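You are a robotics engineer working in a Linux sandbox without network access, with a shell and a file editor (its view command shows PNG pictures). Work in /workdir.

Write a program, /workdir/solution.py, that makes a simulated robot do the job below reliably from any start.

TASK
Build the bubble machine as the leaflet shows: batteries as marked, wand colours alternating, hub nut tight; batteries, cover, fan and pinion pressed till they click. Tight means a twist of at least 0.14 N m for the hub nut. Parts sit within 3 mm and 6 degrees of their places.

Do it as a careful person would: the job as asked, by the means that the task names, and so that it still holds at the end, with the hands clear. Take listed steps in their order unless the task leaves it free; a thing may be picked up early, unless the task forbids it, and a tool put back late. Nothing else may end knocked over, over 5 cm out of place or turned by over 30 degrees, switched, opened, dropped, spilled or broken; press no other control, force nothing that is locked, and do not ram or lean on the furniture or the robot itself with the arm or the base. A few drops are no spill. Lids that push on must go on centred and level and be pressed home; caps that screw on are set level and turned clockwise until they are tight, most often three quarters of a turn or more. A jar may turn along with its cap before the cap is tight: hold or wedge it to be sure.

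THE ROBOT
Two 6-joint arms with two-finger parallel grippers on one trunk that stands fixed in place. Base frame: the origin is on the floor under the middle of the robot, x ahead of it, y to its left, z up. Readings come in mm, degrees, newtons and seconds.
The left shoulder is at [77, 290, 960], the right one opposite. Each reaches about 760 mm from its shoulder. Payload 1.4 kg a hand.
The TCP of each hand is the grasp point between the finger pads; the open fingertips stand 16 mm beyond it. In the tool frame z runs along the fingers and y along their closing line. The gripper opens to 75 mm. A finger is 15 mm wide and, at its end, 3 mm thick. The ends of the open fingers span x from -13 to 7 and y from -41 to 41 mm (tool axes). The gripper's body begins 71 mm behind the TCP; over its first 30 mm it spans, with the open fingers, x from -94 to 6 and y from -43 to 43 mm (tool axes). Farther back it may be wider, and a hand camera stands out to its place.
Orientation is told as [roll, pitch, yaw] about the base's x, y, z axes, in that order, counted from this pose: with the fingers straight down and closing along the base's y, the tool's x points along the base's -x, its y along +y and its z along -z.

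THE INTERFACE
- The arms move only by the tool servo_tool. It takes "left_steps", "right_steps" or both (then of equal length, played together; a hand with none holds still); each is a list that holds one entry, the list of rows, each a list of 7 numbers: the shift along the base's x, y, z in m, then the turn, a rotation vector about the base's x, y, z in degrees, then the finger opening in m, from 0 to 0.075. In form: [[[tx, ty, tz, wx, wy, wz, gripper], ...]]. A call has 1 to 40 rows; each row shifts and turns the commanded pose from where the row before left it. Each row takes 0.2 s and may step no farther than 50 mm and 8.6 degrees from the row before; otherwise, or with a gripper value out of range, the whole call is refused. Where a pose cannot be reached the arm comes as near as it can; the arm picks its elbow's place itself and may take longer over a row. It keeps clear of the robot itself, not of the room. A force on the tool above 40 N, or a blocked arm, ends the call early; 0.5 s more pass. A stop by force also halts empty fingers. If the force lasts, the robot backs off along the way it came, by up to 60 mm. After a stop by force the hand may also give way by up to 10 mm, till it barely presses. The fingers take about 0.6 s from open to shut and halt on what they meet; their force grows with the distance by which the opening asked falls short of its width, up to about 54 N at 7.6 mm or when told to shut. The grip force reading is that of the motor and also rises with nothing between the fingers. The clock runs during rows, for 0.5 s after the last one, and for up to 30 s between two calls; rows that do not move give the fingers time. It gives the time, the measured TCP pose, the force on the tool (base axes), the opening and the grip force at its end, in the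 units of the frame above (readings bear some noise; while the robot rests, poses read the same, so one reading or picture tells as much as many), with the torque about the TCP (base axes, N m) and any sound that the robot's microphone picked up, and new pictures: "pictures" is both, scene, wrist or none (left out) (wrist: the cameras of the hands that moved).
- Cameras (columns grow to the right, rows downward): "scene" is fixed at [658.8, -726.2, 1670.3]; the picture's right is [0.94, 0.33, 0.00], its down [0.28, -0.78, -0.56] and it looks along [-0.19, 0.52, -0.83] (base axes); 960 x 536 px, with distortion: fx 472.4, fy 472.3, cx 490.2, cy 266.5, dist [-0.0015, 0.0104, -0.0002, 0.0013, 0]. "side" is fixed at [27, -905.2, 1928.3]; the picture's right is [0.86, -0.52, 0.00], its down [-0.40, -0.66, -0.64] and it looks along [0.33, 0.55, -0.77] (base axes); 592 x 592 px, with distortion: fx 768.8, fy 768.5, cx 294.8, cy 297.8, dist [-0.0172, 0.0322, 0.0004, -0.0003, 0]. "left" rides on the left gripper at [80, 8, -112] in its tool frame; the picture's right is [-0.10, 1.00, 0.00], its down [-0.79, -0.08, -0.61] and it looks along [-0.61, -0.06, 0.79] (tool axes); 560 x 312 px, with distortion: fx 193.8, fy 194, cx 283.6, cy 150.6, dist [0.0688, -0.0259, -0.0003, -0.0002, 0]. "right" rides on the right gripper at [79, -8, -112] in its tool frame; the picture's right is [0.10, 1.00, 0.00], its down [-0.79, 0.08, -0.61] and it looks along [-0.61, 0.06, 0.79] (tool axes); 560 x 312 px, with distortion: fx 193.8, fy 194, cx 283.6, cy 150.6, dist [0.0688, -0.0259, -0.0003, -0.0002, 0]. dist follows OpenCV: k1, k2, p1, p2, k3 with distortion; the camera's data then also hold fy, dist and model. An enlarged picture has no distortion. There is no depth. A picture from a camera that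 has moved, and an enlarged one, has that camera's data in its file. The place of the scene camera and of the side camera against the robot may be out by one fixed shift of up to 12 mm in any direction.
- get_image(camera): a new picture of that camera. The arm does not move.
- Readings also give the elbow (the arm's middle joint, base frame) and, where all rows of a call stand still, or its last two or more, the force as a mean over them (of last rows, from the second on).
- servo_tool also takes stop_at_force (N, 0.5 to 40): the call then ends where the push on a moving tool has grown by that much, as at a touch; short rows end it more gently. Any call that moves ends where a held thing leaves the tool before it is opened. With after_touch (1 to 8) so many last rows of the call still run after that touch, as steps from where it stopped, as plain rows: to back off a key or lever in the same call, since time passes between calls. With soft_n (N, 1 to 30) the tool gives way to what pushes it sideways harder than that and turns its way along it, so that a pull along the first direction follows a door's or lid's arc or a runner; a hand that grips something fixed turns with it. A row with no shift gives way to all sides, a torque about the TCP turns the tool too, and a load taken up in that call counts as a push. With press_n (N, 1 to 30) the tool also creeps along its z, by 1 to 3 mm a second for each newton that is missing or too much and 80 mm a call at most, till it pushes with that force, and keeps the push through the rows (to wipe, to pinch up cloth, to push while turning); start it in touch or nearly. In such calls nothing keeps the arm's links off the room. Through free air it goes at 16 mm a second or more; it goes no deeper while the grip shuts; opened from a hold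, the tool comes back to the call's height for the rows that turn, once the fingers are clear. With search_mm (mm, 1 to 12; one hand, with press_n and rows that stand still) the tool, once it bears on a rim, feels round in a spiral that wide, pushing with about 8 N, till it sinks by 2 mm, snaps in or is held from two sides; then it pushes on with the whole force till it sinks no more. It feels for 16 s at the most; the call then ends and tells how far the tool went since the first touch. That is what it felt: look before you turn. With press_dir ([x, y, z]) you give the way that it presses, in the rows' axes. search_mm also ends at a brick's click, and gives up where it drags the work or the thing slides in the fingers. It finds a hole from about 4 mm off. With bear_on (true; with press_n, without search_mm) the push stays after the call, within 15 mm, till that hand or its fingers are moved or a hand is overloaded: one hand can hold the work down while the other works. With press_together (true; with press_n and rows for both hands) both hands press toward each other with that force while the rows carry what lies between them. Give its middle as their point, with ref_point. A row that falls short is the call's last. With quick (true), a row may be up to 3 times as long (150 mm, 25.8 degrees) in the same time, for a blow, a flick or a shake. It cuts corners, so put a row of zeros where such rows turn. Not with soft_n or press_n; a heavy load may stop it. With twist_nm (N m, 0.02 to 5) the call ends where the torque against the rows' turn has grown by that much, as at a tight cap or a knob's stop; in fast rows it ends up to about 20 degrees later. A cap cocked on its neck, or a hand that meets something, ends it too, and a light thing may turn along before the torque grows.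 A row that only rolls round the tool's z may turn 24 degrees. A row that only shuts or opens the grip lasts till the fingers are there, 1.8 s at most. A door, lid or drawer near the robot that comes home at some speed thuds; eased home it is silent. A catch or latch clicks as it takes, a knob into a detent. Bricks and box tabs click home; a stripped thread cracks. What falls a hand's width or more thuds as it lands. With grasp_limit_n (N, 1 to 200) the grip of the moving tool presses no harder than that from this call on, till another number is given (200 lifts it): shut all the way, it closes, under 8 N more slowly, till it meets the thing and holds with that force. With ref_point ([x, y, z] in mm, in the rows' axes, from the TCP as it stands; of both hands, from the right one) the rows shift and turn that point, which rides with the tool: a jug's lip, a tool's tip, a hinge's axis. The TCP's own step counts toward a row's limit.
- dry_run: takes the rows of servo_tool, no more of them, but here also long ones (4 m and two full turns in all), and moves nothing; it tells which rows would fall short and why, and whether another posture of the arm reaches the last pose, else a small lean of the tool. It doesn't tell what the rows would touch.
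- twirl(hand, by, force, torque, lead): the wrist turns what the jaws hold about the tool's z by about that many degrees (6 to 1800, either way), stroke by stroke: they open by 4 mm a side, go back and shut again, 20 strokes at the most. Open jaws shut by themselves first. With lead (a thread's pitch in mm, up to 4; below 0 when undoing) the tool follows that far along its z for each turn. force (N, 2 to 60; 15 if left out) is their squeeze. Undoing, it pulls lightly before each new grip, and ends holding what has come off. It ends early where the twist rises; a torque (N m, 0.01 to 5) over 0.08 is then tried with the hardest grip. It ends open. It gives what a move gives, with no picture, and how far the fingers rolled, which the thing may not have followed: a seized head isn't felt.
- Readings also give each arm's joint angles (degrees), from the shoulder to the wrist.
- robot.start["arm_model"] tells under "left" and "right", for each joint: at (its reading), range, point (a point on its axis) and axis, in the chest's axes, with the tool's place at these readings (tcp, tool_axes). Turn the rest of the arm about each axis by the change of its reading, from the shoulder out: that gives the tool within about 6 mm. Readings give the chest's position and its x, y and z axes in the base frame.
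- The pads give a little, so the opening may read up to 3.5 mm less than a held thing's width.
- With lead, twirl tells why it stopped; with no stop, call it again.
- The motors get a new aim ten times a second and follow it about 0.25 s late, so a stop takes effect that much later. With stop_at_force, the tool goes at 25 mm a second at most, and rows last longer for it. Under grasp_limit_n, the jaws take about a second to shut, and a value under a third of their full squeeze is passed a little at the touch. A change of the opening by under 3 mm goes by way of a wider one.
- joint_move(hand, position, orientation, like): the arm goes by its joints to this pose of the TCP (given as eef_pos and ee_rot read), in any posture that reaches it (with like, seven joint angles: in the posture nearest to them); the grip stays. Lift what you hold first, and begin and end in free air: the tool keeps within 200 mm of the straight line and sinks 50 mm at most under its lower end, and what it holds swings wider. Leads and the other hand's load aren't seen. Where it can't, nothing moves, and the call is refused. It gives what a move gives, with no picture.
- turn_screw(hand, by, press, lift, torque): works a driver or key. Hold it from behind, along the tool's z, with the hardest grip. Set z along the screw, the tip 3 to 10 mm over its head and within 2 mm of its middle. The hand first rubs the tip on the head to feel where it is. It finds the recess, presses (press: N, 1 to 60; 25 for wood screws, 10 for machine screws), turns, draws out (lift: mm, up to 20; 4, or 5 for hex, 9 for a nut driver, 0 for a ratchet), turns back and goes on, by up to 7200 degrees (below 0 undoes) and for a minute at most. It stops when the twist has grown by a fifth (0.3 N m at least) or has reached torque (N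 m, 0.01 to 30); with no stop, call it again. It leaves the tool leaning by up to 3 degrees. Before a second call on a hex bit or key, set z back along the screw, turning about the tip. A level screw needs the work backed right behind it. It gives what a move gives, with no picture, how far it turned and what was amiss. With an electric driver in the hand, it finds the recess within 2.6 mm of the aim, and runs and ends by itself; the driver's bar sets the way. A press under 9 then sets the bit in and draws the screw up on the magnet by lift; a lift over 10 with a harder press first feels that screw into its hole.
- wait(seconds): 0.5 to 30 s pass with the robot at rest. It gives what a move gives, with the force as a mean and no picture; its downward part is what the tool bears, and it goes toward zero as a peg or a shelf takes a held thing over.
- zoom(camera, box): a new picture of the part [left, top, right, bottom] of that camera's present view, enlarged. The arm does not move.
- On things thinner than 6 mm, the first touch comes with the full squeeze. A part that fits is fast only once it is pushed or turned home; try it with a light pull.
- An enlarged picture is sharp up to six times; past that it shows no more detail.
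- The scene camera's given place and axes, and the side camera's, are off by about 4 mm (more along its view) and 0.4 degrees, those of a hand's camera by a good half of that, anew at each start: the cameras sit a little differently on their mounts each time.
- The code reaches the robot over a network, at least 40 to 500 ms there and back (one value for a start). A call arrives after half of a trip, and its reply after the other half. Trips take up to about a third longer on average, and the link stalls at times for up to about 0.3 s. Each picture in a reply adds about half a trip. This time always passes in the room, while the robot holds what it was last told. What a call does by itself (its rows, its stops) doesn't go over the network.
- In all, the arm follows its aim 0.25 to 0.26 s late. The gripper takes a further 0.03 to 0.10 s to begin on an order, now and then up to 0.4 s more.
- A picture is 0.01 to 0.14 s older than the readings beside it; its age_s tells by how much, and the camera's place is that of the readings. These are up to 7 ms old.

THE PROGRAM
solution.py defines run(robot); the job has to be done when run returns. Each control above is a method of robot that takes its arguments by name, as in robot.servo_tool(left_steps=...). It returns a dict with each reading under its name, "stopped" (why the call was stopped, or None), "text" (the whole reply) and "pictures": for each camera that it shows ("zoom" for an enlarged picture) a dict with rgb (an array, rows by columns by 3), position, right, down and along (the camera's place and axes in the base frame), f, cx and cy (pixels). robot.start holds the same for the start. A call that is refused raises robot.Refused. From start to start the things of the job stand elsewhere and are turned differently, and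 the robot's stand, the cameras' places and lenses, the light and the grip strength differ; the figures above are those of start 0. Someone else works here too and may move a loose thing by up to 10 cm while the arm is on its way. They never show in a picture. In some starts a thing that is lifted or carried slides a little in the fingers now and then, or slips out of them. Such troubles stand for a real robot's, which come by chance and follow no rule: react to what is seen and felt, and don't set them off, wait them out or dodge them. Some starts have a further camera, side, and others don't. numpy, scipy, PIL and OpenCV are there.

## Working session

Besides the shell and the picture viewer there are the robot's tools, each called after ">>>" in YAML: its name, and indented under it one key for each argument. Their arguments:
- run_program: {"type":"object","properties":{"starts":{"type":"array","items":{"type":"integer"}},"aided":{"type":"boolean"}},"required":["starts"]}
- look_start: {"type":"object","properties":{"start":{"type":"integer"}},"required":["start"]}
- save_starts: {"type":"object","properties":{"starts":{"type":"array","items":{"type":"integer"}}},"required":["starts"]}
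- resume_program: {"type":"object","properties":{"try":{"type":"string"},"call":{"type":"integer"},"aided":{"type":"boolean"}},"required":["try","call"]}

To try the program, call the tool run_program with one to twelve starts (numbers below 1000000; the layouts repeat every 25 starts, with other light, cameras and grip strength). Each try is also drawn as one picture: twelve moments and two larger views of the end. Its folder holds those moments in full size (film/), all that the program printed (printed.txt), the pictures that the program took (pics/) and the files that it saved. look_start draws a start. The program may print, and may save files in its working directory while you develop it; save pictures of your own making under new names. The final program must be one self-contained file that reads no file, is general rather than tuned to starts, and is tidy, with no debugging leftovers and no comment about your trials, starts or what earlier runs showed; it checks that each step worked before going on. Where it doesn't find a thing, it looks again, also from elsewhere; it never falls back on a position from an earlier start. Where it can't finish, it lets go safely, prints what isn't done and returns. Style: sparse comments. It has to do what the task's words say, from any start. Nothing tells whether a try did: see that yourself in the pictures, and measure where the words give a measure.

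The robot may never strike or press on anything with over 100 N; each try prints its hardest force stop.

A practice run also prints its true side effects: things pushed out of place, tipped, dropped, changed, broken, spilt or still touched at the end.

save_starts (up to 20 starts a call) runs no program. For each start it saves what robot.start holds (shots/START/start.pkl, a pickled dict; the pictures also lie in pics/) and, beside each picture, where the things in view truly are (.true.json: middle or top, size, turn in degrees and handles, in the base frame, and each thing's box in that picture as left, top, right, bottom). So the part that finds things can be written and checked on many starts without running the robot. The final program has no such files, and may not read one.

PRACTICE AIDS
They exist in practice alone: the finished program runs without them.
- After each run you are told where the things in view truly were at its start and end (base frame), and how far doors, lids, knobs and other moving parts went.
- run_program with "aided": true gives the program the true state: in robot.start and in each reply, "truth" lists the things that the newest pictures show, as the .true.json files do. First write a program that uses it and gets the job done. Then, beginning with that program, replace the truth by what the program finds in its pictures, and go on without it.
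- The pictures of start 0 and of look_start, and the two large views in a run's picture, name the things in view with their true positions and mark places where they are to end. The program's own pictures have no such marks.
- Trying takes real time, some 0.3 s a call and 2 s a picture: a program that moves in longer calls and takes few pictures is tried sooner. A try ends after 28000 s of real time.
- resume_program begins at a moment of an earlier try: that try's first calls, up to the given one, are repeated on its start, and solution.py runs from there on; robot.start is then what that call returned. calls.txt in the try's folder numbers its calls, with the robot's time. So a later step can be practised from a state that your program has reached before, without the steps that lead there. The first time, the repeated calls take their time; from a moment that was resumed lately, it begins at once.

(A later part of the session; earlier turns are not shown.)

```bash
cd /workdir && ls -la . src exp tmp | head -120 && wc -l src/*.py
```

```text
.:
total 44
drwxr-xr-x  9 agent agent 4096 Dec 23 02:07 .
drwxr-xr-x 22 root  root  4096 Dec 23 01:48 ..
drwxr-xr-x  2 agent agent 4096 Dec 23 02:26 exp
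drwxr-xr-x  2 agent agent 4096 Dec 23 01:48 pics
drwxr-xr-x 16 agent agent 4096 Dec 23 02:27 runs
drwxr-xr-x 22 agent agent 4096 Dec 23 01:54 shots
-rw-r--r--  1 agent agent 5274 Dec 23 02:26 solution.py
drwxr-xr-x  2 agent agent 4096 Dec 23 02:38 src
drwxr-xr-x  3 agent agent 4096 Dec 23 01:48 start0
drwxr-xr-x  2 agent agent 4096 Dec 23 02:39 tmp

exp:
total 40
drwxr-xr-x 2 agent agent 4096 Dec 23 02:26 .
drwxr-xr-x 9 agent agent 4096 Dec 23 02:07 ..
-rw-r--r-- 1 agent agent 4118 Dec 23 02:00 base.py
-rw-r--r-- 1 agent agent 1206 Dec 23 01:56 e1.py
-rw-r--r-- 1 agent agent  934 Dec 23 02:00 e2.py
-rw-r--r-- 1 agent agent 1596 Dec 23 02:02 e3.py
-rw-r--r-- 1 agent agent 2213 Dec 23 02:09 e4.py
-rw-r--r-- 1 agent agent  850 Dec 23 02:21 e5.py
-rw-r--r-- 1 agent agent 1156 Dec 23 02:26 e6.py

src:
total 68
drwxr-xr-x 2 agent agent  4096 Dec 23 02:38 .
drwxr-xr-x 9 agent agent  4096 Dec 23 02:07 ..
-rw-r--r-- 1 agent agent  5407 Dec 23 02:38 a_geom.py
-rw-r--r-- 1 agent agent  4934 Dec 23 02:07 b_shape.py
-rw-r--r-- 1 agent agent  7291 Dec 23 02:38 c_parts.py
-rw-r--r-- 1 agent agent 11755 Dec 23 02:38 d_vision.py
-rw-r--r-- 1 agent agent  4908 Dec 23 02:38 e_find.py
-rw-r--r-- 1 agent agent  8064 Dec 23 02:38 f_arm.py
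-rw-r--r-- 1 agent agent  5318 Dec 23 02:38 g_plan.py

tmp:
total 10236
drwxr-xr-x 2 agent agent    4096 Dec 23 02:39 .
drwxr-xr-x 9 agent agent    4096 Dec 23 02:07 ..
-rw-r--r-- 1 agent agent    1242 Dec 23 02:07 bp.pkl
-rw-r--r-- 1 agent agent  208033 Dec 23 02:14 cal.pkl
-rw-r--r-- 1 agent agent    1574 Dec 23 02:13 cal1.py
-rw-r--r-- 1 agent agent    1606 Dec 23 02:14 cal2.py
-rw-r--r-- 1 agent agent     413 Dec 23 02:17 cal3.py
-rw-r--r-- 1 agent agent  241710 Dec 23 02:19 cal4.pkl
-rw-r--r-- 1 agent agent    2304 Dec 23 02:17 cal4.py
-rw-r--r-- 1 agent agent     454 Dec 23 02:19 cal5.py
-rw-r--r-- 1 agent agent  273504 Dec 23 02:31 cal6.pkl
-rw-r--r-- 1 agent agent    1705 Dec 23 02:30 cal6.py
-rw-r--r-- 1 agent agent     706 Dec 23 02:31 cal7.py
-rw-r--r-- 1 agent agent     963 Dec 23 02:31 cal8.py
-rw-r--r-- 1 agent agent    1654 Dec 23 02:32 col1.py
-rw-r--r-- 1 agent agent    4425 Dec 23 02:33 dev.py
-rw-r--r-- 1 agent agent     374 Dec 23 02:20 f1.py
-rw-r--r-- 1 agent agent    1461 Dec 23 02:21 f2.py
-rw-r--r-- 1 agent agent    1021 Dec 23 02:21 f3.py
-rw-r--r-- 1 agent agent    2375 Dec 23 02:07 fitbase.py
-rw-r--r-- 1 agent agent    5054 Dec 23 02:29 fitparts.py
-rw-r--r-- 1 agent agent    1243 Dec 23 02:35 g1.py
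-rw-r--r-- 1 agent agent   41223 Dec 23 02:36 g2.pkl
-rw-r--r-- 1 agent agent    1980 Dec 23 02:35 g2.py
-rw-r--r-- 1 agent agent     702 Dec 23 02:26 j1.py
-rw-r--r-- 1 agent agent     941 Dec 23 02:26 j2.py
-rw-r--r-- 1 agent agent     522 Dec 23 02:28 j3.py
-rw-r--r-- 1 agent agent     747 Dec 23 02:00 k1.py
-rw-r--r-- 1 agent agent     822 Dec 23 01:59 kin0.py
-rw-r--r-- 1 agent agent   68785 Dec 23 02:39 lay.pkl
-rw-r--r-- 1 agent agent    1117 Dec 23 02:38 lay.py
-rw-r--r-- 1 agent agent 3580232 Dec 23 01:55 leaf.png
-rw-r--r-- 1 agent agent     780 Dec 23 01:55 leaf.py
-rw-r--r-- 1 agent agent 1353202 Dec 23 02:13 m2.png
-rw-r--r-- 1 agent agent    2791 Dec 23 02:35 models.py
-rw-r--r-- 1 agent agent     903 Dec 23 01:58 mont.py
-rw-r--r-- 1 agent agent     262 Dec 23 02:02 o2.py
-rw-r--r-- 1 agent agent    1330 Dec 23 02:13 o3.py
-rw-r--r-- 1 agent agent    1277 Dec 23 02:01 ortho.py
-rw-r--r-- 1 agent agent    1099 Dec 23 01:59 rad.py
-rw-r--r-- 1 agent agent     671 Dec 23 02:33 s1.py
-rw-r--r-- 1 agent agent     627 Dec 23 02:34 s2.py
-rw-r--r-- 1 agent agent 4533313 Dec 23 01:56 sheet.png
-rw-r--r-- 1 agent agent    1183 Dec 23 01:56 sheet.py
-rw-r--r-- 1 agent agent     228 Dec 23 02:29 v1.py
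-rw-r--r-- 1 agent agent    2876 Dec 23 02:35 z5.pkl
  176 src/a_geom.py
  106 src/b_shape.py
  137 src/c_parts.py
  221 src/d_vision.py
  102 src/e_find.py
  163 src/f_arm.py
  104 src/g_plan.py
 1009 total
```

```bash
cd /workdir && cat src/a_geom.py src/b_shape.py
```

```text
"""Builds the bubble machine. Lengths are in mm, angles in degrees, poses are 4x4 matrices."""
import collections
import itertools

import cv2
import numpy as np
from scipy.optimize import linear_sum_assignment
from scipy.spatial.transform import Rotation

TABLE = 740.0
HANDS = ("left", "right")
UP = np.array([0.0, 0.0, 1.0])
norm = np.linalg.norm


# ---------------------------------------------------------------- geometry

def turn(axis, angle):
    a = np.radians(np.asarray(angle, float))
    i, j = (axis + 1) % 3, (axis + 2) % 3
    T = np.zeros(a.shape + (4, 4))
    T[..., axis, axis] = T[..., 3, 3] = 1
    T[..., i, i] = T[..., j, j] = np.cos(a)
    T[..., j, i] = np.sin(a)
    T[..., i, j] = -np.sin(a)
    return T


def rx(angle):
    return turn(0, angle)


def ry(angle):
    return turn(1, angle)


def rz(angle):
    return turn(2, angle)


def shift(x=0.0, y=0.0, z=0.0):
    T = np.eye(4)
    T[:3, 3] = x, y, z
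    return T


def inv(T):
    return np.linalg.inv(T)


def pos(T):
    return T[..., :3, 3]


def carry(T, points):
    return np.asarray(points, float) @ T[:3, :3].T + T[:3, 3]


def unit(v):
    return v / np.maximum(norm(v, axis=-1, keepdims=True), 1e-9)


def wrap(angle, period=360.0):
    return (angle + period / 2) % period - period / 2


def heading(v):
    return np.degrees(np.arctan2(v[..., 1], v[..., 0]))


def yaw_of(T):
    return heading(T[..., :3, 0])


def tilt_of(T):
    return np.degrees(np.arccos(np.clip(T[2, 2], -1, 1)))


def motion(d):
    T = shift(*d[:3])
    T[:3, :3] = Rotation.from_rotvec(d[3:], degrees=True).as_matrix()
    return T


def gap(A, B):
    """The shift and the rotation vector, in base axes, that lead from pose A to pose B."""
    return np.r_[pos(B) - pos(A), Rotation.from_matrix(B[:3, :3] @ A[:3, :3].T).as_rotvec(degrees=True)]


def moved(T, d):
    out = motion(d) @ T
    out[:3, 3] = pos(T) + d[:3]
    return out


def upright(T):
    return shift(*pos(T)) @ rz(yaw_of(T))


# ---------------------------------------------------------------- the arms' kinematics

DOWN = np.diag([-1.0, 1.0, -1.0, 1.0])
SHOULDER = {"left": np.array([60.0, 300.0, 960.0]), "right": np.array([60.0, -300.0, 960.0])}
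UPPER, FORE, KINK = 264.0, np.hypot(245, 60), np.degrees(np.arctan2(60, 245))
WRIST = np.array([-44.0, 0.0, -166.3])
LOWEST = np.array([-100, -60, KINK + 3, -89, -89, -119])
HIGHEST = np.array([100, 118, 165, 89, 89, 119])


def forward(hand, q):
    return (shift(*SHOULDER[hand]) @ rz(q[0]) @ shift(20) @ ry(q[1]) @ shift(z=UPPER) @ ry(q[2] - 90)
            @ shift(245, 0, 60) @ ry(q[3] - 90) @ shift(z=-74) @ rx(q[4]) @ rz(q[5]) @ DOWN @ shift(*-WRIST))


def joints(hand, T):
    """Joint angles for one tool pose or an array of them; out of reach the elbow reads under KINK."""
    w = pos(T) + T[..., :3, :3] @ WRIST - SHOULDER[hand]
    swing = heading(w)
    M = rz(-swing) @ T @ DOWN
    pitch = np.arctan2(M[..., 0, 2], M[..., 2, 2])
    x = np.hypot(w[..., 0], w[..., 1]) - 20 + 74 * np.sin(pitch)
    z = w[..., 2] + 74 * np.cos(pitch)
    d = np.hypot(x, z)
    bend = np.arccos(np.clip((d * d - UPPER ** 2 - FORE ** 2) / (2 * UPPER * FORE), -1, 1))
    raised = np.arccos(np.clip((d * d + UPPER ** 2 - FORE ** 2) / (2 * UPPER * d), -1, 1))
    shoulder = np.degrees(np.arctan2(x, z) - raised)
    elbow = np.degrees(bend) + KINK - np.maximum(d - UPPER - FORE, 0)
    return np.stack([swing, shoulder, elbow, np.degrees(pitch) + 180 - shoulder - elbow,
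                     -np.degrees(np.arcsin(np.clip(M[..., 1, 2], -1, 1))),
                     np.degrees(np.arctan2(M[..., 1, 0], M[..., 1, 1]))], -1)


def slack(q):
    """How many degrees the tightest joint is from its end."""
    return np.minimum(q - LOWEST, HIGHEST - q).min(-1)


def tool(point, yaw, lean=0.0, roll=0.0):
    """A tool pose whose fingers lean from straight down toward the heading yaw."""
    return shift(*point) @ rz(yaw) @ ry(-np.asarray(lean)) @ rx(roll) @ DOWN




PAD = np.array([0.5, 0.0, 10.0])
TIP = np.array([[7.0, 0.0, 16.0], [-4.3, 0.0, 16.0]])


def finger_section(z):
    """The front edge's x and the thickness of a finger at this z of the tool."""
    return (np.interp(z, (-52, -36.8, 2, 16), (-94, -50, -16.9, -4.3)),
            np.interp(z, (-65, -36, -18, -11.6, 16), (28, 17.2, 9.6, 7, 2.6)))


def hand_cloud():
    """Points on the shut hand, each with the side toward which it opens."""
    rows = []
    for z in 16 - 87 * np.linspace(0, 1, 20) ** 1.5:
        front, thick = finger_section(z)
        step = min(2.3 + (16 - z) / 8, 7)
        section = list(itertools.product(np.linspace(front, 7, int((7 - front) / step) + 2), (0, thick)))
        section += [(7, y) for y in np.arange(step, thick, step)]
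        rows += [(x, side * y, z, side) for x, y in section for side in (-1, 1)]
    for low, high in (((-94, -48, -101), (6, 48, -71)), ((75, -20, -134), (99, 20, -108)),
                      ((-16, -12, -127), (75, 12, -117)), ((-12, -30, -250), (-10, 30, -101))):
        grid = itertools.product(*(np.linspace(a, b, (b - a) // 8 + 2) for a, b in zip(low, high)))
        rows += [(x, y, z, 0) for x, y, z in grid if x == high[0] or abs(y) == high[1] or z == high[2]]
    return np.array(rows)


HAND = hand_cloud()
HAND_MARGIN = np.clip(1 + norm(HAND[:, :3] - PAD, axis=1) / 25, 0, 4)


def hand_points(opening):
    return HAND[:, :3] + np.outer(HAND[:, 3], (0, opening / 2, 0))
# ---------------------------------------------------------------- shapes

class Shape:
    """Upright tubes and boxes that hide and collide, with the edges that a picture shows of them."""

    def __init__(self, pitch=1.37):
        self.pitch = pitch
        self.tubes = np.zeros((0, 6))
        self.boxes = np.zeros((0, 2, 3))
        self.creases = np.zeros((0, 6))
        self.rounds = np.zeros((0, 10))

    def _along(self, a, b):
        a, b = np.array(a, float), np.array(b, float)
        n = max(1, int(norm(b - a) / self.pitch + 0.5))
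        return np.c_[a + np.outer((np.arange(n) + 0.5) / n, b - a), np.tile(unit(b - a), (n, 1))]

    def line(self, *corners):
        for a, b in zip(corners, corners[1:]):
            self.creases = np.vstack([self.creases, self._along(a, b)])
        return self

    def circle(self, r, z, x=0.0, y=0.0):
        n = int(2 * np.pi * r / self.pitch + 0.5)
        a = np.arange(n) * 2 * np.pi / n
        rows = np.c_[x + r * np.cos(a), y + r * np.sin(a), np.full(n, z), -np.sin(a), np.cos(a), np.zeros(n)]
        self.creases = np.vstack([self.creases, rows])
        return self

    def rod(self, a, b, r, facing=(0, 0, 0)):
        """The outline of a round bar or, with facing, of a rounded edge."""
        rows = self._along(a, b)
        self.rounds = np.vstack([self.rounds, np.c_[rows, np.tile([r, *facing], (len(rows), 1))]])
        return self

    def solid(self, r, z0, z1, x=0.0, y=0.0, bore=0.0):
        self.tubes = np.vstack([self.tubes, [x, y, r, bore, z0, z1]])
        return self

    def tube(self, r, z0, z1, x=0.0, y=0.0, bore=0.0):
        self.solid(r, z0, z1, x, y, bore).rod((x, y, z0), (x, y, z1), r)
        for radius, z in itertools.product((r, bore) if bore else (r,), (z0, z1)):
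            self.circle(radius, z, x, y)
        return self

    def box(self, low, high, rounded=0.0):
        ends = np.array([low, high], float)
        inward = np.array([[1.0], [-1.0]])
        self.boxes = np.concatenate([self.boxes, [ends + 0.3 * rounded * inward]])
        ends = ends + rounded * inward
        for k, i, j in itertools.product(range(3), (0, 1), (0, 1)):
            corner = np.roll([0, i, j], k)
            a = ends[corner, range(3)]
            b = np.where(np.arange(3) == k, ends[1], a)
            if rounded:
                self.rod(a, b, rounded, np.roll([0, 2 * i - 1, 2 * j - 1], k))
            else:
                self.line(a, b)
        return self

    def edges(self, eye):
        centre, along, r, facing = np.split(self.rounds, [3, 6, 7], 1)
        sight = eye - centre
        sight -= along * (sight * along).sum(1, keepdims=True)
        near = np.minimum(r / np.maximum(norm(sight, axis=1, keepdims=True), 1e-6), 1)
        rows = [self.creases]
        for side in (1, -1):
            out = unit(sight) * near + side * np.cross(along, unit(sight)) * np.sqrt(1 - near ** 2)
            shown = ~facing.any(1) | ((out * facing).sum(1) >= 1)
            rows.append(np.c_[centre + r * out, along][shown])
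        rows = np.vstack(rows)
        return rows[:, :3], rows[:, 3:]

    def hides(self, points, eye, grow=-0.12):
        ray = eye - points
        ray[np.abs(ray) < 1e-6] = 1e-6
        hidden = np.zeros(len(points), bool)
        for low, high in self.boxes:
            a, b = (low - grow - points) / ray, (high + grow - points) / ray
            hidden |= np.maximum(np.minimum(a, b).max(1), 0) < np.minimum(np.maximum(a, b).min(1), 1)
        flat = (ray[:, :2] ** 2).sum(1)
        for x, y, r, bore, z0, z1 in self.tubes:
            offset = points[:, :2] - (x, y)
            middle = -(offset * ray[:, :2]).sum(1) / flat
            miss = (offset ** 2).sum(1) - middle ** 2 * flat
            half = np.sqrt(np.maximum((r + grow) ** 2 - miss, 0) / flat)
            hollow = np.sqrt(np.maximum(max(bore - grow, 0) ** 2 * (bore > 0) - miss, 0) / flat)
            a, b = (z0 - grow - points[:, 2]) / ray[:, 2], (z1 + grow - points[:, 2]) / ray[:, 2]
            enter = np.maximum(np.maximum(np.minimum(a, b), middle - half), 0)
            leave = np.minimum(np.minimum(np.maximum(a, b), middle + half), 1)
            hidden |= (enter < leave) & ((enter < middle - hollow) | (leave > middle + hollow))
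        return hidden

    def distance(self, points):
        best = np.full(points.shape[:-1], 1e3)
        for low, high in self.boxes:
            d = np.maximum(low - points, points - high)
            best = np.minimum(best, norm(np.maximum(d, 0), axis=-1) + np.minimum(d.max(-1), 0))
        for x, y, r, bore, z0, z1 in self.tubes:
            out = np.hypot(points[..., 0] - x, points[..., 1] - y)
            a = np.maximum(out - r, bore - out) if bore else out - r
            b = np.maximum(z0 - points[..., 2], points[..., 2] - z1)
            best = np.minimum(best, np.hypot(np.maximum(a, 0), np.maximum(b, 0)) + np.minimum(np.maximum(a, b), 0))
        return best
```

```bash
cd /workdir && cat src/c_parts.py
```

```text
# ---------------------------------------------------------------- the kit

DECK = 18.0


def base_shape():
    s = Shape().box((-62, -102, -16), (76, 168, 0), 4.0)
    s.tube(27.5, 0, 6, 0, 62, 24.5).tube(30, 0, 6, 0, -62, 27.1).tube(15.5, 0, 9, 0, -62, 12.5)
    s.tube(17.5, 0, 9, 49.45, 25.2, 14.5)
    s.tube(10, 0, 26).tube(4, 26, 82.5).tube(7, 0, 26, 43).tube(3, 26, 45.2, 43)
    for side in (-1, 1):
        s.box((-23, 126.75 + side * 27.55, 0), (23, 129.25 + side * 27.55, 15.3))
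        s.box((side * 13 - 3.1, 101.7, 0), (side * 13 + 3.1, 154.3, 0.6))
        for x, y in itertools.product((side * 4, side * 22), (109, 147)):
            s.box((x - 1.2, y - 1.9, 0), (x + 1.2, y + 1.9, 8.6))
    for y, across, along in ((149.4, 1.05, 5.5), (106.7, 1.05, 5.5), (106.7, 5.5, 1.05)):
        s.line(*[(-37 + i * across, y + j * along, 0) for i, j in ((-1, -1), (1, -1), (1, 1), (-1, 1), (-1, -1))])
    return s


def motor_shape(r, body):
    s = Shape(0.8).tube(r, 0.6, 2.5).tube(r - 0.3, 2.5, body - 0.7).solid(r - 1, 0, body).circle(r - 1, body)
    return s.tube(4, body, body + 2).tube(1.6, body + 2, body + 11.6).circle(1.3, body + 12)


def gear_shapes(teeth, hub, height, bore):
    pitch = teeth / 2
    detail = Shape(0.5).solid(pitch - 0.7, 0, 6).tube(hub, 6, height, bore=bore)
    tooth = [(pitch - 1.2, -1.03), (pitch + 0.85, -0.62), (pitch + 0.85, 0.62), (pitch - 1.2, 1.03)]
    for k in range(teeth):
        detail.line(*carry(rz(k * 360 / teeth), [(x, y, 6) for x, y in tooth]))
    return Shape().tube(pitch + 0.2, 0, 6).tube(hub, 6, height, bore=bore), detail


def duct_shape():
    s = Shape().tube(26.5, 1.2, 49.2).solid(25.5, 0, 50).circle(26, 50).circle(23.3, 50)
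    for r in (6, 12, 18):
        s.circle(r - 0.9, 50).circle(r + 0.9, 50)
    return s


def wand_shapes():
    shapes = [Shape(0.8).box((-6, -6, 1), (6, 6, 16)).box((6, -2.5, 1), (26.4, 2.5, 15)).solid(15, 1, 3.5, 41, 0, 12)
              .circle(12, 1, 41).circle(12, 3.5, 41) for _ in range(2)]
    return shapes[0].circle(15.3, 3.5, 41), shapes[1]


def hub_shape():
    s = Shape().tube(38.5, 0, 10)
    half = [(37.8, 3.2), (27.6, 3.2), (27.6, 6.7), (14.5, 6.7)]
    for k in range(6):
        s.line(*carry(rz(60 * k), [(x, y, 10) for x, y in half] + [(x, -y, 10) for x, y in half[::-1]]))
        s.line(*carry(rz(60 * k), [(4.4, -2.55, 10), (4.4, 2.55, 10)]))
    return s


def finger_shape():
    s = Shape(0.6)
    corners = [(7, 17.17, -36), (7, 9.58, -18), (7, 6.97, -11.65), (6.5, 2.55, 15), (6, 0.1, 16), (-4.3, 0, 16),
               (-16.9, 0, 2), (-50, 1.95, -36.8)]
    for side in (-1, 1):
        s.line(*[(x, side * (37.5 + y), z) for x, y, z in corners])
    return s


Grip = collections.namedtuple("Grip", "tool width room cost")


def grips(width, heights, x=0.0, across=0.0, leans=(-35, 60), room=5.0, cost=0.0):
    """Tool poses on an upright part, with the fingertips down to these heights; the first is the best."""
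    found = []
    for height, yaw, lean in itertools.product(heights, (across, across + 180), range(leans[0], leans[1] + 1, 5)):
        T = tool((x, 0, 0), yaw, lean) @ shift(*-PAD)
        T = shift(z=height - carry(T, TIP)[:, 2].min()) @ T
        found.append(Grip(T, width, room, cost + 0.25 * abs(height - heights[0])))
    return found


class Kind:
    """A sort of part. It looks the same after a turn of period degrees about its z (0: after any turn).

    Shapes are the outline from afar and from near; entry is how far above its seat it can first touch.
    """

    def __init__(self, name, shapes, colours, holds=(), entry=0.0, period=0, rests=(np.eye(4),), clicks=False, teeth=0):
        self.shape, self.detail = shapes if isinstance(shapes, tuple) else (shapes, shapes)
        self.name, self.colours, self.entry, self.period = name, colours, entry, period
        self.rests, self.clicks, self.teeth = rests, clicks, teeth
        self.grips = [grip._replace(tool=inv(rests[0]) @ grip.tool) for grip in holds]
        self.turns = rz(np.arange(0, 360, period or 10))
        self.points = self.shape.edges(np.array([300.0, 200.0, 100.0]))[0][::3]
        self.middle = (self.points.min(0) + self.points.max(0)) / 2
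        self.radius = norm(self.points - self.middle, axis=1).max()

    def yaws(self, rest, step):
        """The headings in which a part that rests so looks different."""
        return np.arange(0, 360 if abs(rest[2, 2]) < 0.99 else max(self.period, 1), step)


def lying(r):
    return shift(z=r) @ ry(90)


FINGERS = finger_shape()
WAND_GRIPS = grips(5, (6.5, 8.5), 17) + grips(12, (7.5, 9), cost=0.5) + grips(32.4, (7.5, 9), 10.2, 90, cost=1.5)
BASE = Kind("base", base_shape(), ["plain"], period=360, rests=[shift(z=DECK)])
BATTERY = Kind("battery", Shape(0.8).tube(7.1, -24.2, 24.2).circle(7.1, 9.6).tube(2.3, 24.7, 25.8),
               ["navy", "copper", "orange"], grips(14, (2.5, 3.5)), 15, rests=[lying(7)], clicks=True)
COVER = Kind("cover", Shape().box((-32.4, -26.9, 0), (32.4, 26.9, 25), 3.2), ["purple"],
             grips(54, (9,)) + grips(65, (9,), across=90, cost=0.5), 16, 180, clicks=True)
GEAR_MOTOR = Kind("gear motor", motor_shape(14, 24), ["plain"], grips(28, (11.5, 14, 17)), 9)
FAN_MOTOR = Kind("fan motor", motor_shape(12, 22), ["plain"], grips(24, (11.5, 14)), 9)
PINION = Kind("pinion", gear_shapes(18, 6.5, 16, 0), ["plain"], grips(13, (8, 10)), 10, clicks=True, teeth=18)
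FAN = Kind("fan", Shape().tube(22, 0.3, 12, bore=20.1).solid(20, 0, 10).circle(5, 14), ["red"], grips(44, (3, 5)), 10,
           clicks=True)
CUP = Kind("wick holder", Shape().tube(24, 1.3, 30, bore=21.3).solid(22, 0, 3).tube(13.65, 3, 14.8, bore=11.55),
           ["teal"], grips(48, (14, 20)), 6)
DUCT = Kind("fan duct", duct_shape(), ["blue"], grips(53, (30, 38)), 38)
LARGE_GEAR = Kind("large gear", gear_shapes(52, 11, 26, 4.3), ["orange", "copper"], grips(22, (11, 15)), 58, teeth=52)
SMALL_GEAR = Kind("small gear", gear_shapes(34, 8, 18, 3.15), ["green"], grips(16, (8.5, 11)), 20, teeth=34)
WICK = Kind("foam wick", Shape(0.8).tube(11, 1.5, 44.5).solid(9.5, 0, 46).circle(9.5, 46), ["plain"],
            grips(22, (31, 35)), 12)
HUB = Kind("wand hub", hub_shape(), ["purple"], grips(29, (6,), across=90, leans=(20, 55), room=4), 32, 60)
PINK = Kind("pink wand", wand_shapes(), ["pink"], WAND_GRIPS, 6, 360)
YELLOW = Kind("yellow wand", wand_shapes(), ["yellow"], WAND_GRIPS, 6, 360)
NUT = Kind("hub nut", Shape().tube(25, 0, 2).solid(14, 2, 17).circle(13.5, 18), ["green"], grips(29, (7, 9)), 12)
KINDS = [BATTERY, COVER, GEAR_MOTOR, FAN_MOTOR, PINION, FAN, CUP, DUCT, LARGE_GEAR, SMALL_GEAR, WICK, HUB, PINK,
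         YELLOW, NUT]

# The leaflet's order, with each part's pose on the base.
STEPS = [(BATTERY, shift(13, 128, 7.6) @ rz(-90) @ ry(90)), (BATTERY, shift(-13, 128, 7.6) @ rz(-90) @ ry(90)),
         (COVER, shift(0, 128) @ rz(90)), (GEAR_MOTOR, shift(49.45, 25.2)), (FAN_MOTOR, shift(0, -62)),
         (PINION, shift(49.45, 25.2, 26)), (FAN, shift(0, -62, 24)), (CUP, shift(0, 62)), (DUCT, shift(0, -62)),
         (LARGE_GEAR, shift(z=26)), (SMALL_GEAR, shift(43, 0, 26)), (WICK, shift(0, 62, 3)),
         (HUB, shift(z=52) @ rz(90)),
         *[((PINK, YELLOW)[k % 2], rz(90 + 60 * k) @ shift(21, 0, 56)) for k in (5, 4, 0, 3, 1, 2)],
         (NUT, shift(z=72))]
```

```bash
cd /workdir && cat src/d_vision.py src/e_find.py
```

```text
# ---------------------------------------------------------------- pictures

class View:
    """A picture with its camera's pose T, whose height is in doubt by some mm; blind marks the robot's pixels."""

    def __init__(self, picture):
        self.rgb = np.ascontiguousarray(picture["rgb"])
        self.size = np.array(self.rgb.shape[1::-1])
        self.f = np.array([picture["f"], picture.get("fy", picture["f"])], float)
        self.c = np.array([picture["cx"], picture["cy"]], float) - 0.5
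        self.dist = np.array(picture.get("dist", np.zeros(5)), float)
        self.T = shift(*picture["position"])
        axes = np.array([picture["right"], picture["down"], picture["along"]], float).T
        self.T[:3, :3] = Rotation.from_matrix(axes).as_matrix()
        self.blind = np.zeros(self.rgb.shape[:2], np.uint8)
        self.doubt = 0.0
        self._tensor = None

    def project(self, points):
        local = carry(inv(self.T), points)
        depth = np.maximum(local[..., 2], 1.0)
        x, y = local[..., 0] / depth, local[..., 1] / depth
        k1, k2, p1, p2, _ = self.dist
        r2 = np.minimum(x * x + y * y, 3.0)
        gain = 1 + k1 * r2 + k2 * r2 * r2
        return np.stack([x * gain + 2 * p1 * x * y + p2 * (r2 + 2 * x * x),
                         y * gain + 2 * p2 * x * y + p1 * (r2 + 2 * y * y)], -1) * self.f + self.c

    def on_plane(self, pixels, z):
        K = np.array([[self.f[0], 0, self.c[0]], [0, self.f[1], self.c[1]], [0, 0, 1]])
        flat = cv2.undistortPoints(np.array(pixels, float).reshape(-1, 1, 2), K, self.dist)[:, 0]
        rays = np.c_[flat, np.ones(len(flat))] @ self.T[:3, :3].T
        return pos(self.T) + rays * ((z - self.T[2, 3]) / np.minimum(rays[:, 2], -1e-3))[:, None]

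    def scale(self, points):
        """Pixels per mm at these points."""
        return self.f[0] / np.maximum((points - pos(self.T)) @ self.T[:3, 2], 20.0)

    def shows(self, pixels, border=3):
        inside = ((pixels >= border) & (pixels <= self.size - 1 - border)).all(-1)
        at = np.clip(pixels + 0.5, 0, self.size - 1).astype(int)
        return inside & (self.blind[at[..., 1], at[..., 0]] == 0)

    def cover(self, corners):
        cv2.fillConvexPoly(self.blind, cv2.convexHull(np.round(self.project(corners)).astype(np.int32)), 1)

    def box(self, points, border):
        """The part of the picture to enlarge so as to show these points with a border in mm."""
        pixels = np.clip(self.project(points), 0, self.size)
        low, high = pixels.min(0), pixels.max(0)
        share = ((high - low + 2 * border * self.scale(points).mean()) / self.size).max()
        size = self.size * np.clip(share, 1 / 6, 0.95)
        corner = np.clip((low + high - size) / 2, 0, self.size - size)
        return [int(n) for n in np.round(np.r_[corner, corner + size])]

    def tensor(self):
        """Products of the colour gradients, in units of the picture's grain."""
        if self._tensor is None:
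            mix = np.float32([[0.3, 0.5, 0.2], [0.9, -0.9, 0], [-0.35, -0.35, 0.7]])
            image = cv2.transform(np.sqrt(cv2.GaussianBlur(self.rgb.astype(np.float32), (0, 0), 0.9) + 25), mix)
            gx, gy = cv2.Scharr(image, -1, 1, 0, scale=1 / 32), cv2.Scharr(image, -1, 0, 1, scale=1 / 32)
            tensor = np.dstack([(gx * gx).sum(2), (gx * gy).sum(2), (gy * gy).sum(2)])
            self._tensor = tensor / np.float32(np.percentile((tensor[..., 0] + tensor[..., 2])[::3, ::3], 40) + 4e-4)
        return self._tensor


def response(tensor, nx, ny):
    """How clearly, from 0 to 1, an edge runs across the normal (nx, ny), and its raw strength."""
    across = tensor[..., 0] * nx * nx + 2 * tensor[..., 1] * nx * ny + tensor[..., 2] * ny * ny
    along = tensor[..., 0] + tensor[..., 2] - across
    return across / (across + 8 * along + 9), np.sqrt(np.maximum(across, 0))


def outline(view, bodies, blockers=(), spacing=2.5, clip=True):
    """Points and tangents of the edges of bodies, pairs of a shape and its pose, that the view shows."""
    eye = pos(view.T)
    points, tangents = [], []
    for shape, T in bodies:
        p, t = shape.edges(carry(inv(T), eye))
        p, t = carry(T, p), t @ T[:3, :3].T
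        pixels = view.project(p)
        length = np.minimum(norm(view.project(p + t * shape.pitch) - pixels, axis=1) / spacing, 1)
        keep = (np.diff(np.floor(np.cumsum(length)), prepend=0) > 0) & ((p - eye) @ view.T[:3, 2] > 25)
        if clip:
            keep &= view.shows(pixels)
        points.append(p[keep])
        tangents.append(t[keep])
    points, tangents = np.vstack(points), np.vstack(tangents)
    for group, grow in ((bodies, -0.12), (blockers, 1.0)):
        for shape, T in group:
            back = inv(T)
            keep = ~shape.hides(carry(back, points), carry(back, eye), grow)
            points, tangents = points[keep], tangents[keep]
    return points, tangents


def trace(view, points, tangents):
    pixels = view.project(points)
    along = unit(view.project(points + 0.2 * tangents) - pixels)
    return pixels, np.c_[-along[:, 1], along[:, 0]]


def nearest_edges(tensor, pixels, normals, width):
    """For each pixel, the offset along its normal to the likeliest edge and how clear that edge is."""
    reach = int(np.clip(2.2 * width.max() + 1.5, 3, 30))
    steps = np.arange(-reach, reach + 1)
    at = (pixels[:, None] + steps[:, None] * normals[:, None]).astype(np.float32)
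    along = (normals[:, None, ::-1] * [1, -1]).astype(np.float32)
    profile = sum(cv2.remap(tensor, at + k * along, None, cv2.INTER_LINEAR) for k in (-1, 0, 1)) / 3
    clear, strength = response(profile, normals[:, :1], normals[:, 1:])
    before, here, after = strength[:, :-2], strength[:, 1:-1], strength[:, 2:]
    offset = steps[1:-1] + np.clip(0.5 * (after - before) / np.maximum(2 * here - before - after, 1e-6), -0.5, 0.5)
    clear = clear[:, 1:-1] * (here >= before) * (here > after)
    best = (clear * here ** 0.25 * np.exp(-0.5 * (offset / width[:, None]) ** 2)).argmax(1)
    rows = np.arange(len(pixels))
    return offset[rows, best], clear[rows, best]


class Fit:
    """Moves rigid bodies onto the edges in pictures; sigma tells how freely, in the axes of frame."""

    def __init__(self, views, bodies, frame, sigma, blockers=(), tensors=None):
        self.views, self.bodies, self.frame, self.blockers = views, bodies, frame, blockers
        self.tensors = tensors or [view.tensor() for view in views]
        self.prior = np.diag(1 / np.maximum(np.array(sigma, float), 1e-3) ** 2)
        self.d = np.zeros(6)
        self.information = self.prior
        self.score, self.count = 0.0, 0

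    def change(self, d=None):
        return self.frame @ motion(self.d if d is None else d) @ inv(self.frame)

    def placed(self, d=None):
        change = self.change(d)
        return [(shape, change @ T) for shape, T in self.bodies]

    def _slopes(self, view, points, pixels, normals):
        axes = self.frame[:3, :3].T
        pull = np.stack([((view.project(points + 0.05 * e) - pixels) * normals).sum(1) for e in np.eye(3)], 1) / 0.05
        lever = points - carry(self.frame, self.d[:3])
        return np.c_[pull @ axes.T, np.radians(np.cross(lever, pull) @ axes.T)]

    def _solve(self, slopes, offsets, weights):
        self.information = self.prior + slopes.T @ (slopes * weights[:, None])
        self.d = self.d + np.linalg.solve(self.information, slopes.T @ (offsets * weights) - self.prior @ self.d)

    def refine(self, widths=(2.0, 1.3, 0.8, 0.5, 0.35)):
        """Widths, in mm, narrow the band in which edges are looked for."""
        for width in widths:
            back = inv(self.change())
            outlines = [outline(view, self.placed(), self.blockers) for view in self.views]
            for _ in range(2):
                step, rows = self.change() @ back, []
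                for view, tensor, (points, tangents) in zip(self.views, self.tensors, outlines):
                    if len(points) < 4:
                        continue
                    points = carry(step, points)
                    pixels, normals = trace(view, points, tangents @ step[:3, :3].T)
                    scale = view.scale(points)
                    band = np.hypot(width * scale, 0.7)
                    offsets, clear = nearest_edges(tensor, pixels, normals, band)
                    match = clear * np.exp(-0.5 * (offsets / band) ** 2)
                    weights = match / (6 * (0.3 ** 2 + (0.15 * scale) ** 2))
                    rows.append(np.c_[self._slopes(view, points, pixels, normals), offsets, weights, match])
                if not rows:
                    self.score, self.count = 0.0, 0
                    return self
                rows = np.vstack(rows)
                self._solve(rows[:, :6], rows[:, 6], rows[:, 7])
                self.score, self.count = rows[:, 8].sum() / (len(rows) + 8), len(rows)
        return self

    def search(self, radius, starts=(np.zeros(6),), keep=3, cell=1.0, widths=(1.3, 0.8, 0.5, 0.35)):
        """Slides each start over radius pixels of the first view, on cells of that many pixels."""
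        view = self.views[0]
        traces = []
        for d in starts:
            points, tangents = outline(view, self.placed(d), self.blockers, spacing=2.5 * cell, clip=False)
            pixels, normals = trace(view, points, tangents)
            near = ((pixels > -0.3 * radius) & (pixels < view.size + 0.3 * radius)).all(1)
            thin = np.flatnonzero(near)[::1 + near.sum() // 350]
            if len(thin) > 8:
                traces.append((np.array(d, float), points[thin], pixels[thin], normals[thin]))
        if not traces:
            return self
        reach = int(radius / cell) + 1
        everywhere = np.vstack([t[2] for t in traces])
        corner = everywhere.min(0) - (reach + 2) * cell
        size = ((everywhere.max(0) - corner) / cell).astype(int) + reach + 4
        tensor = cv2.GaussianBlur(self.tensors[0] * (view.blind == 0)[..., None], (0, 0), 0.5 * cell)
        tensor = cv2.warpAffine(tensor, np.c_[np.eye(2) * cell, corner], tuple(int(n) for n in size),
                                flags=cv2.INTER_LINEAR | cv2.WARP_INVERSE_MAP)
        maps = [response(tensor, float(np.cos(a)), float(np.sin(a)))[0] for a in np.arange(12) * np.pi / 12]
        peaks = []
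        for d, points, pixels, normals in traces:
            total = np.zeros((2 * reach + 1,) * 2, np.float32)
            bins = np.round(heading(normals) / 15).astype(int) % 12
            for k, (u, v) in zip(bins, np.round((pixels - corner) / cell).astype(int)):
                total += maps[k][v - reach:v + reach + 1, u - reach:u + reach + 1]
            for _ in range(keep):
                _, top, _, at = cv2.minMaxLoc(total)
                peaks.append((top / len(bins), d, points, pixels + (np.array(at) - reach) * cell, normals))
                cv2.circle(total, at, 3, 0, -1)
        results = []
        for _, d, points, goal, normals in sorted(peaks, key=lambda peak: -peak[0])[:keep]:
            self.d = d
            home = carry(inv(self.change()), points)
            for _ in range(3):
                points = carry(self.change(), home)
                pixels = view.project(points)
                self._solve(self._slopes(view, points, pixels, normals), ((goal - pixels) * normals).sum(1),
                            np.full(len(points), 4 / (cell ** 2 * len(points))))
            self.refine(widths)
            unlikely = 0.002 * self.d @ self.prior @ self.d
            results.append((self.score - unlikely, self.score, self.count, self.d, self.information))
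        _, self.score, self.count, self.d, self.information = max(results, key=lambda result: result[0])
        return self




# ---------------------------------------------------------------- finding parts

# Blueness and greenness, as logarithms of ratios of the colour channels.
COLOURS = {"table": (0.15, 0.17), "plain": (0.05, -0.01), "yellow": (-1.05, 0.4), "orange": (-1.2, 0.02),
           "copper": (-0.7, 0.11), "red": (-1.0, -0.38), "pink": (-0.25, -0.35), "purple": (0.42, -0.4),
           "navy": (0.9, -0.14), "blue": (1.1, 0.08), "teal": (1.0, 0.46), "green": (0.27, 0.52)}


def colour_shares(rgb):
    """For each named colour, how likely each pixel is to show it."""
    r, g, b = cv2.split(np.log(cv2.GaussianBlur(rgb.astype(np.float32), (0, 0), 0.7) + 12))
    blueness, greenness = b - r, g - (r + b) / 2
    shares = {}
    for name, centre in COLOURS.items():
        spread = np.diag([0.15, 0.04]) ** 2 + (name != "table") * 0.07 * np.outer(centre, centre)
        (uu, uv), (_, vv) = inv(spread).tolist()
        u, v = blueness - centre[0], greenness - centre[1]
        miss = uu * u * u + 2 * uv * u * v + vv * v * v
        shares[name] = (1 + miss / 10) ** -6 / float(np.sqrt(np.linalg.det(spread)))
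    total = sum(shares.values())
    return {name: share / total for name, share in shares.items()}


class Thing:
    def __init__(self, kind, T, score=1.0):
        self.kind, self.T, self.score = kind, T, score

    @property
    def body(self):
        return self.kind.shape, self.T

    @property
    def middle(self):
        return carry(self.T, self.kind.middle)


def silhouette(view, thing, grow=0.0):
    """The pixels, as indices into the picture, that a thing covers."""
    box = view.project(carry(thing.T, thing.kind.points))
    pad = (grow + 6) * view.scale(thing.middle) + 2
    low = np.clip(box.min(0) - pad, 0, view.size).astype(int)
    high = np.clip(box.max(0) + pad, 0, view.size).astype(int)
    mask = np.zeros(view.blind.shape, bool)
    if (high > low).all():
        rows, columns = np.mgrid[low[1]:high[1], low[0]:high[0]]
        back = inv(thing.T)
        behind = carry(back, view.on_plane(np.c_[columns.ravel(), rows.ravel()], TABLE - 30))
        mask[rows, columns] = thing.kind.shape.hides(behind, carry(back, pos(view.T)), grow).reshape(rows.shape)
    return mask


def likeness(view, shares, free, thing):
    """How well a thing's silhouette is filled with its colours and set off from what lies round it."""
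    blur = 1 / view.scale(thing.middle)
    inside = silhouette(view, thing) & free
    around = silhouette(view, thing, 5 + 2 * blur) & ~silhouette(view, thing, 2 + blur) & free
    if inside.sum() < 12 or around.sum() < 12:
        return 0.0
    filled = sum(shares[name][inside] for name in thing.kind.colours).mean()
    spilt = sum(shares[name][around] for name in {"plain", *thing.kind.colours}).mean()
    return float(np.sqrt(filled) * (1 - spilt) ** 2)


def spot(view, kinds, known=(), near=None, toppled=False):
    """The things of these kinds that lie on the table in a view; near is a point and a distance from it."""
    shares = colour_shares(view.rgb)
    free = view.blind == 0
    for thing in known:
        free &= ~silhouette(view, thing, 3.0)
    found = []
    for kind in kinds:
        mask = ((sum(shares[name] for name in kind.colours) > 0.4) & free).astype(np.uint8)
        _, _, stats, centres = cv2.connectedComponentsWithStats(cv2.morphologyEx(mask, cv2.MORPH_CLOSE, np.ones((3, 3))))
        for area, centre in zip(stats[1:, 4], centres[1:]):
            for rest in kind.rests if toppled else kind.rests[:1]:
                middle = carry(rest, kind.middle)
                at = view.on_plane(centre, TABLE + middle[2])[0]
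                size = kind.radius * view.scale(at)
                within = norm(at[:2] - near[0][:2]) < near[1] if near else 120 < at[0] < 900 and abs(at[1]) < 850
                if not within or not max(0.2 * size ** 2, 12) < area < 5 * size ** 2:
                    continue
                yaws = kind.yaws(rest, 12)
                sigma = [25, 25, view.doubt, 0.3, 0.3, 1e3 if len(yaws) > 1 else 0]
                cell = max(1.0, size / 22)
                fit = Fit([view], [(kind.shape, shift(*(at - middle)) @ rest)], shift(*at), sigma,
                          [thing.body for thing in known])
                fit.search(0.6 * size, [np.r_[np.zeros(5), yaw] for yaw in yaws], min(len(yaws), 2), cell,
                           (0.06 * kind.radius, 1.2, 0.6))
                thing = Thing(kind, fit.placed()[0][1])
                thing.score = fit.score * likeness(view, shares, free, thing)
                found.append(thing)
    return distinct(thing for thing in found if thing.score > 0.1)


def distinct(things):
    kept = []
    for thing in sorted(things, key=lambda thing: -thing.score):
        if all(norm((thing.middle - other.middle)[:2]) > 0.5 * (thing.kind.radius + other.kind.radius) for other in kept):
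            kept.append(thing)
    return kept
```

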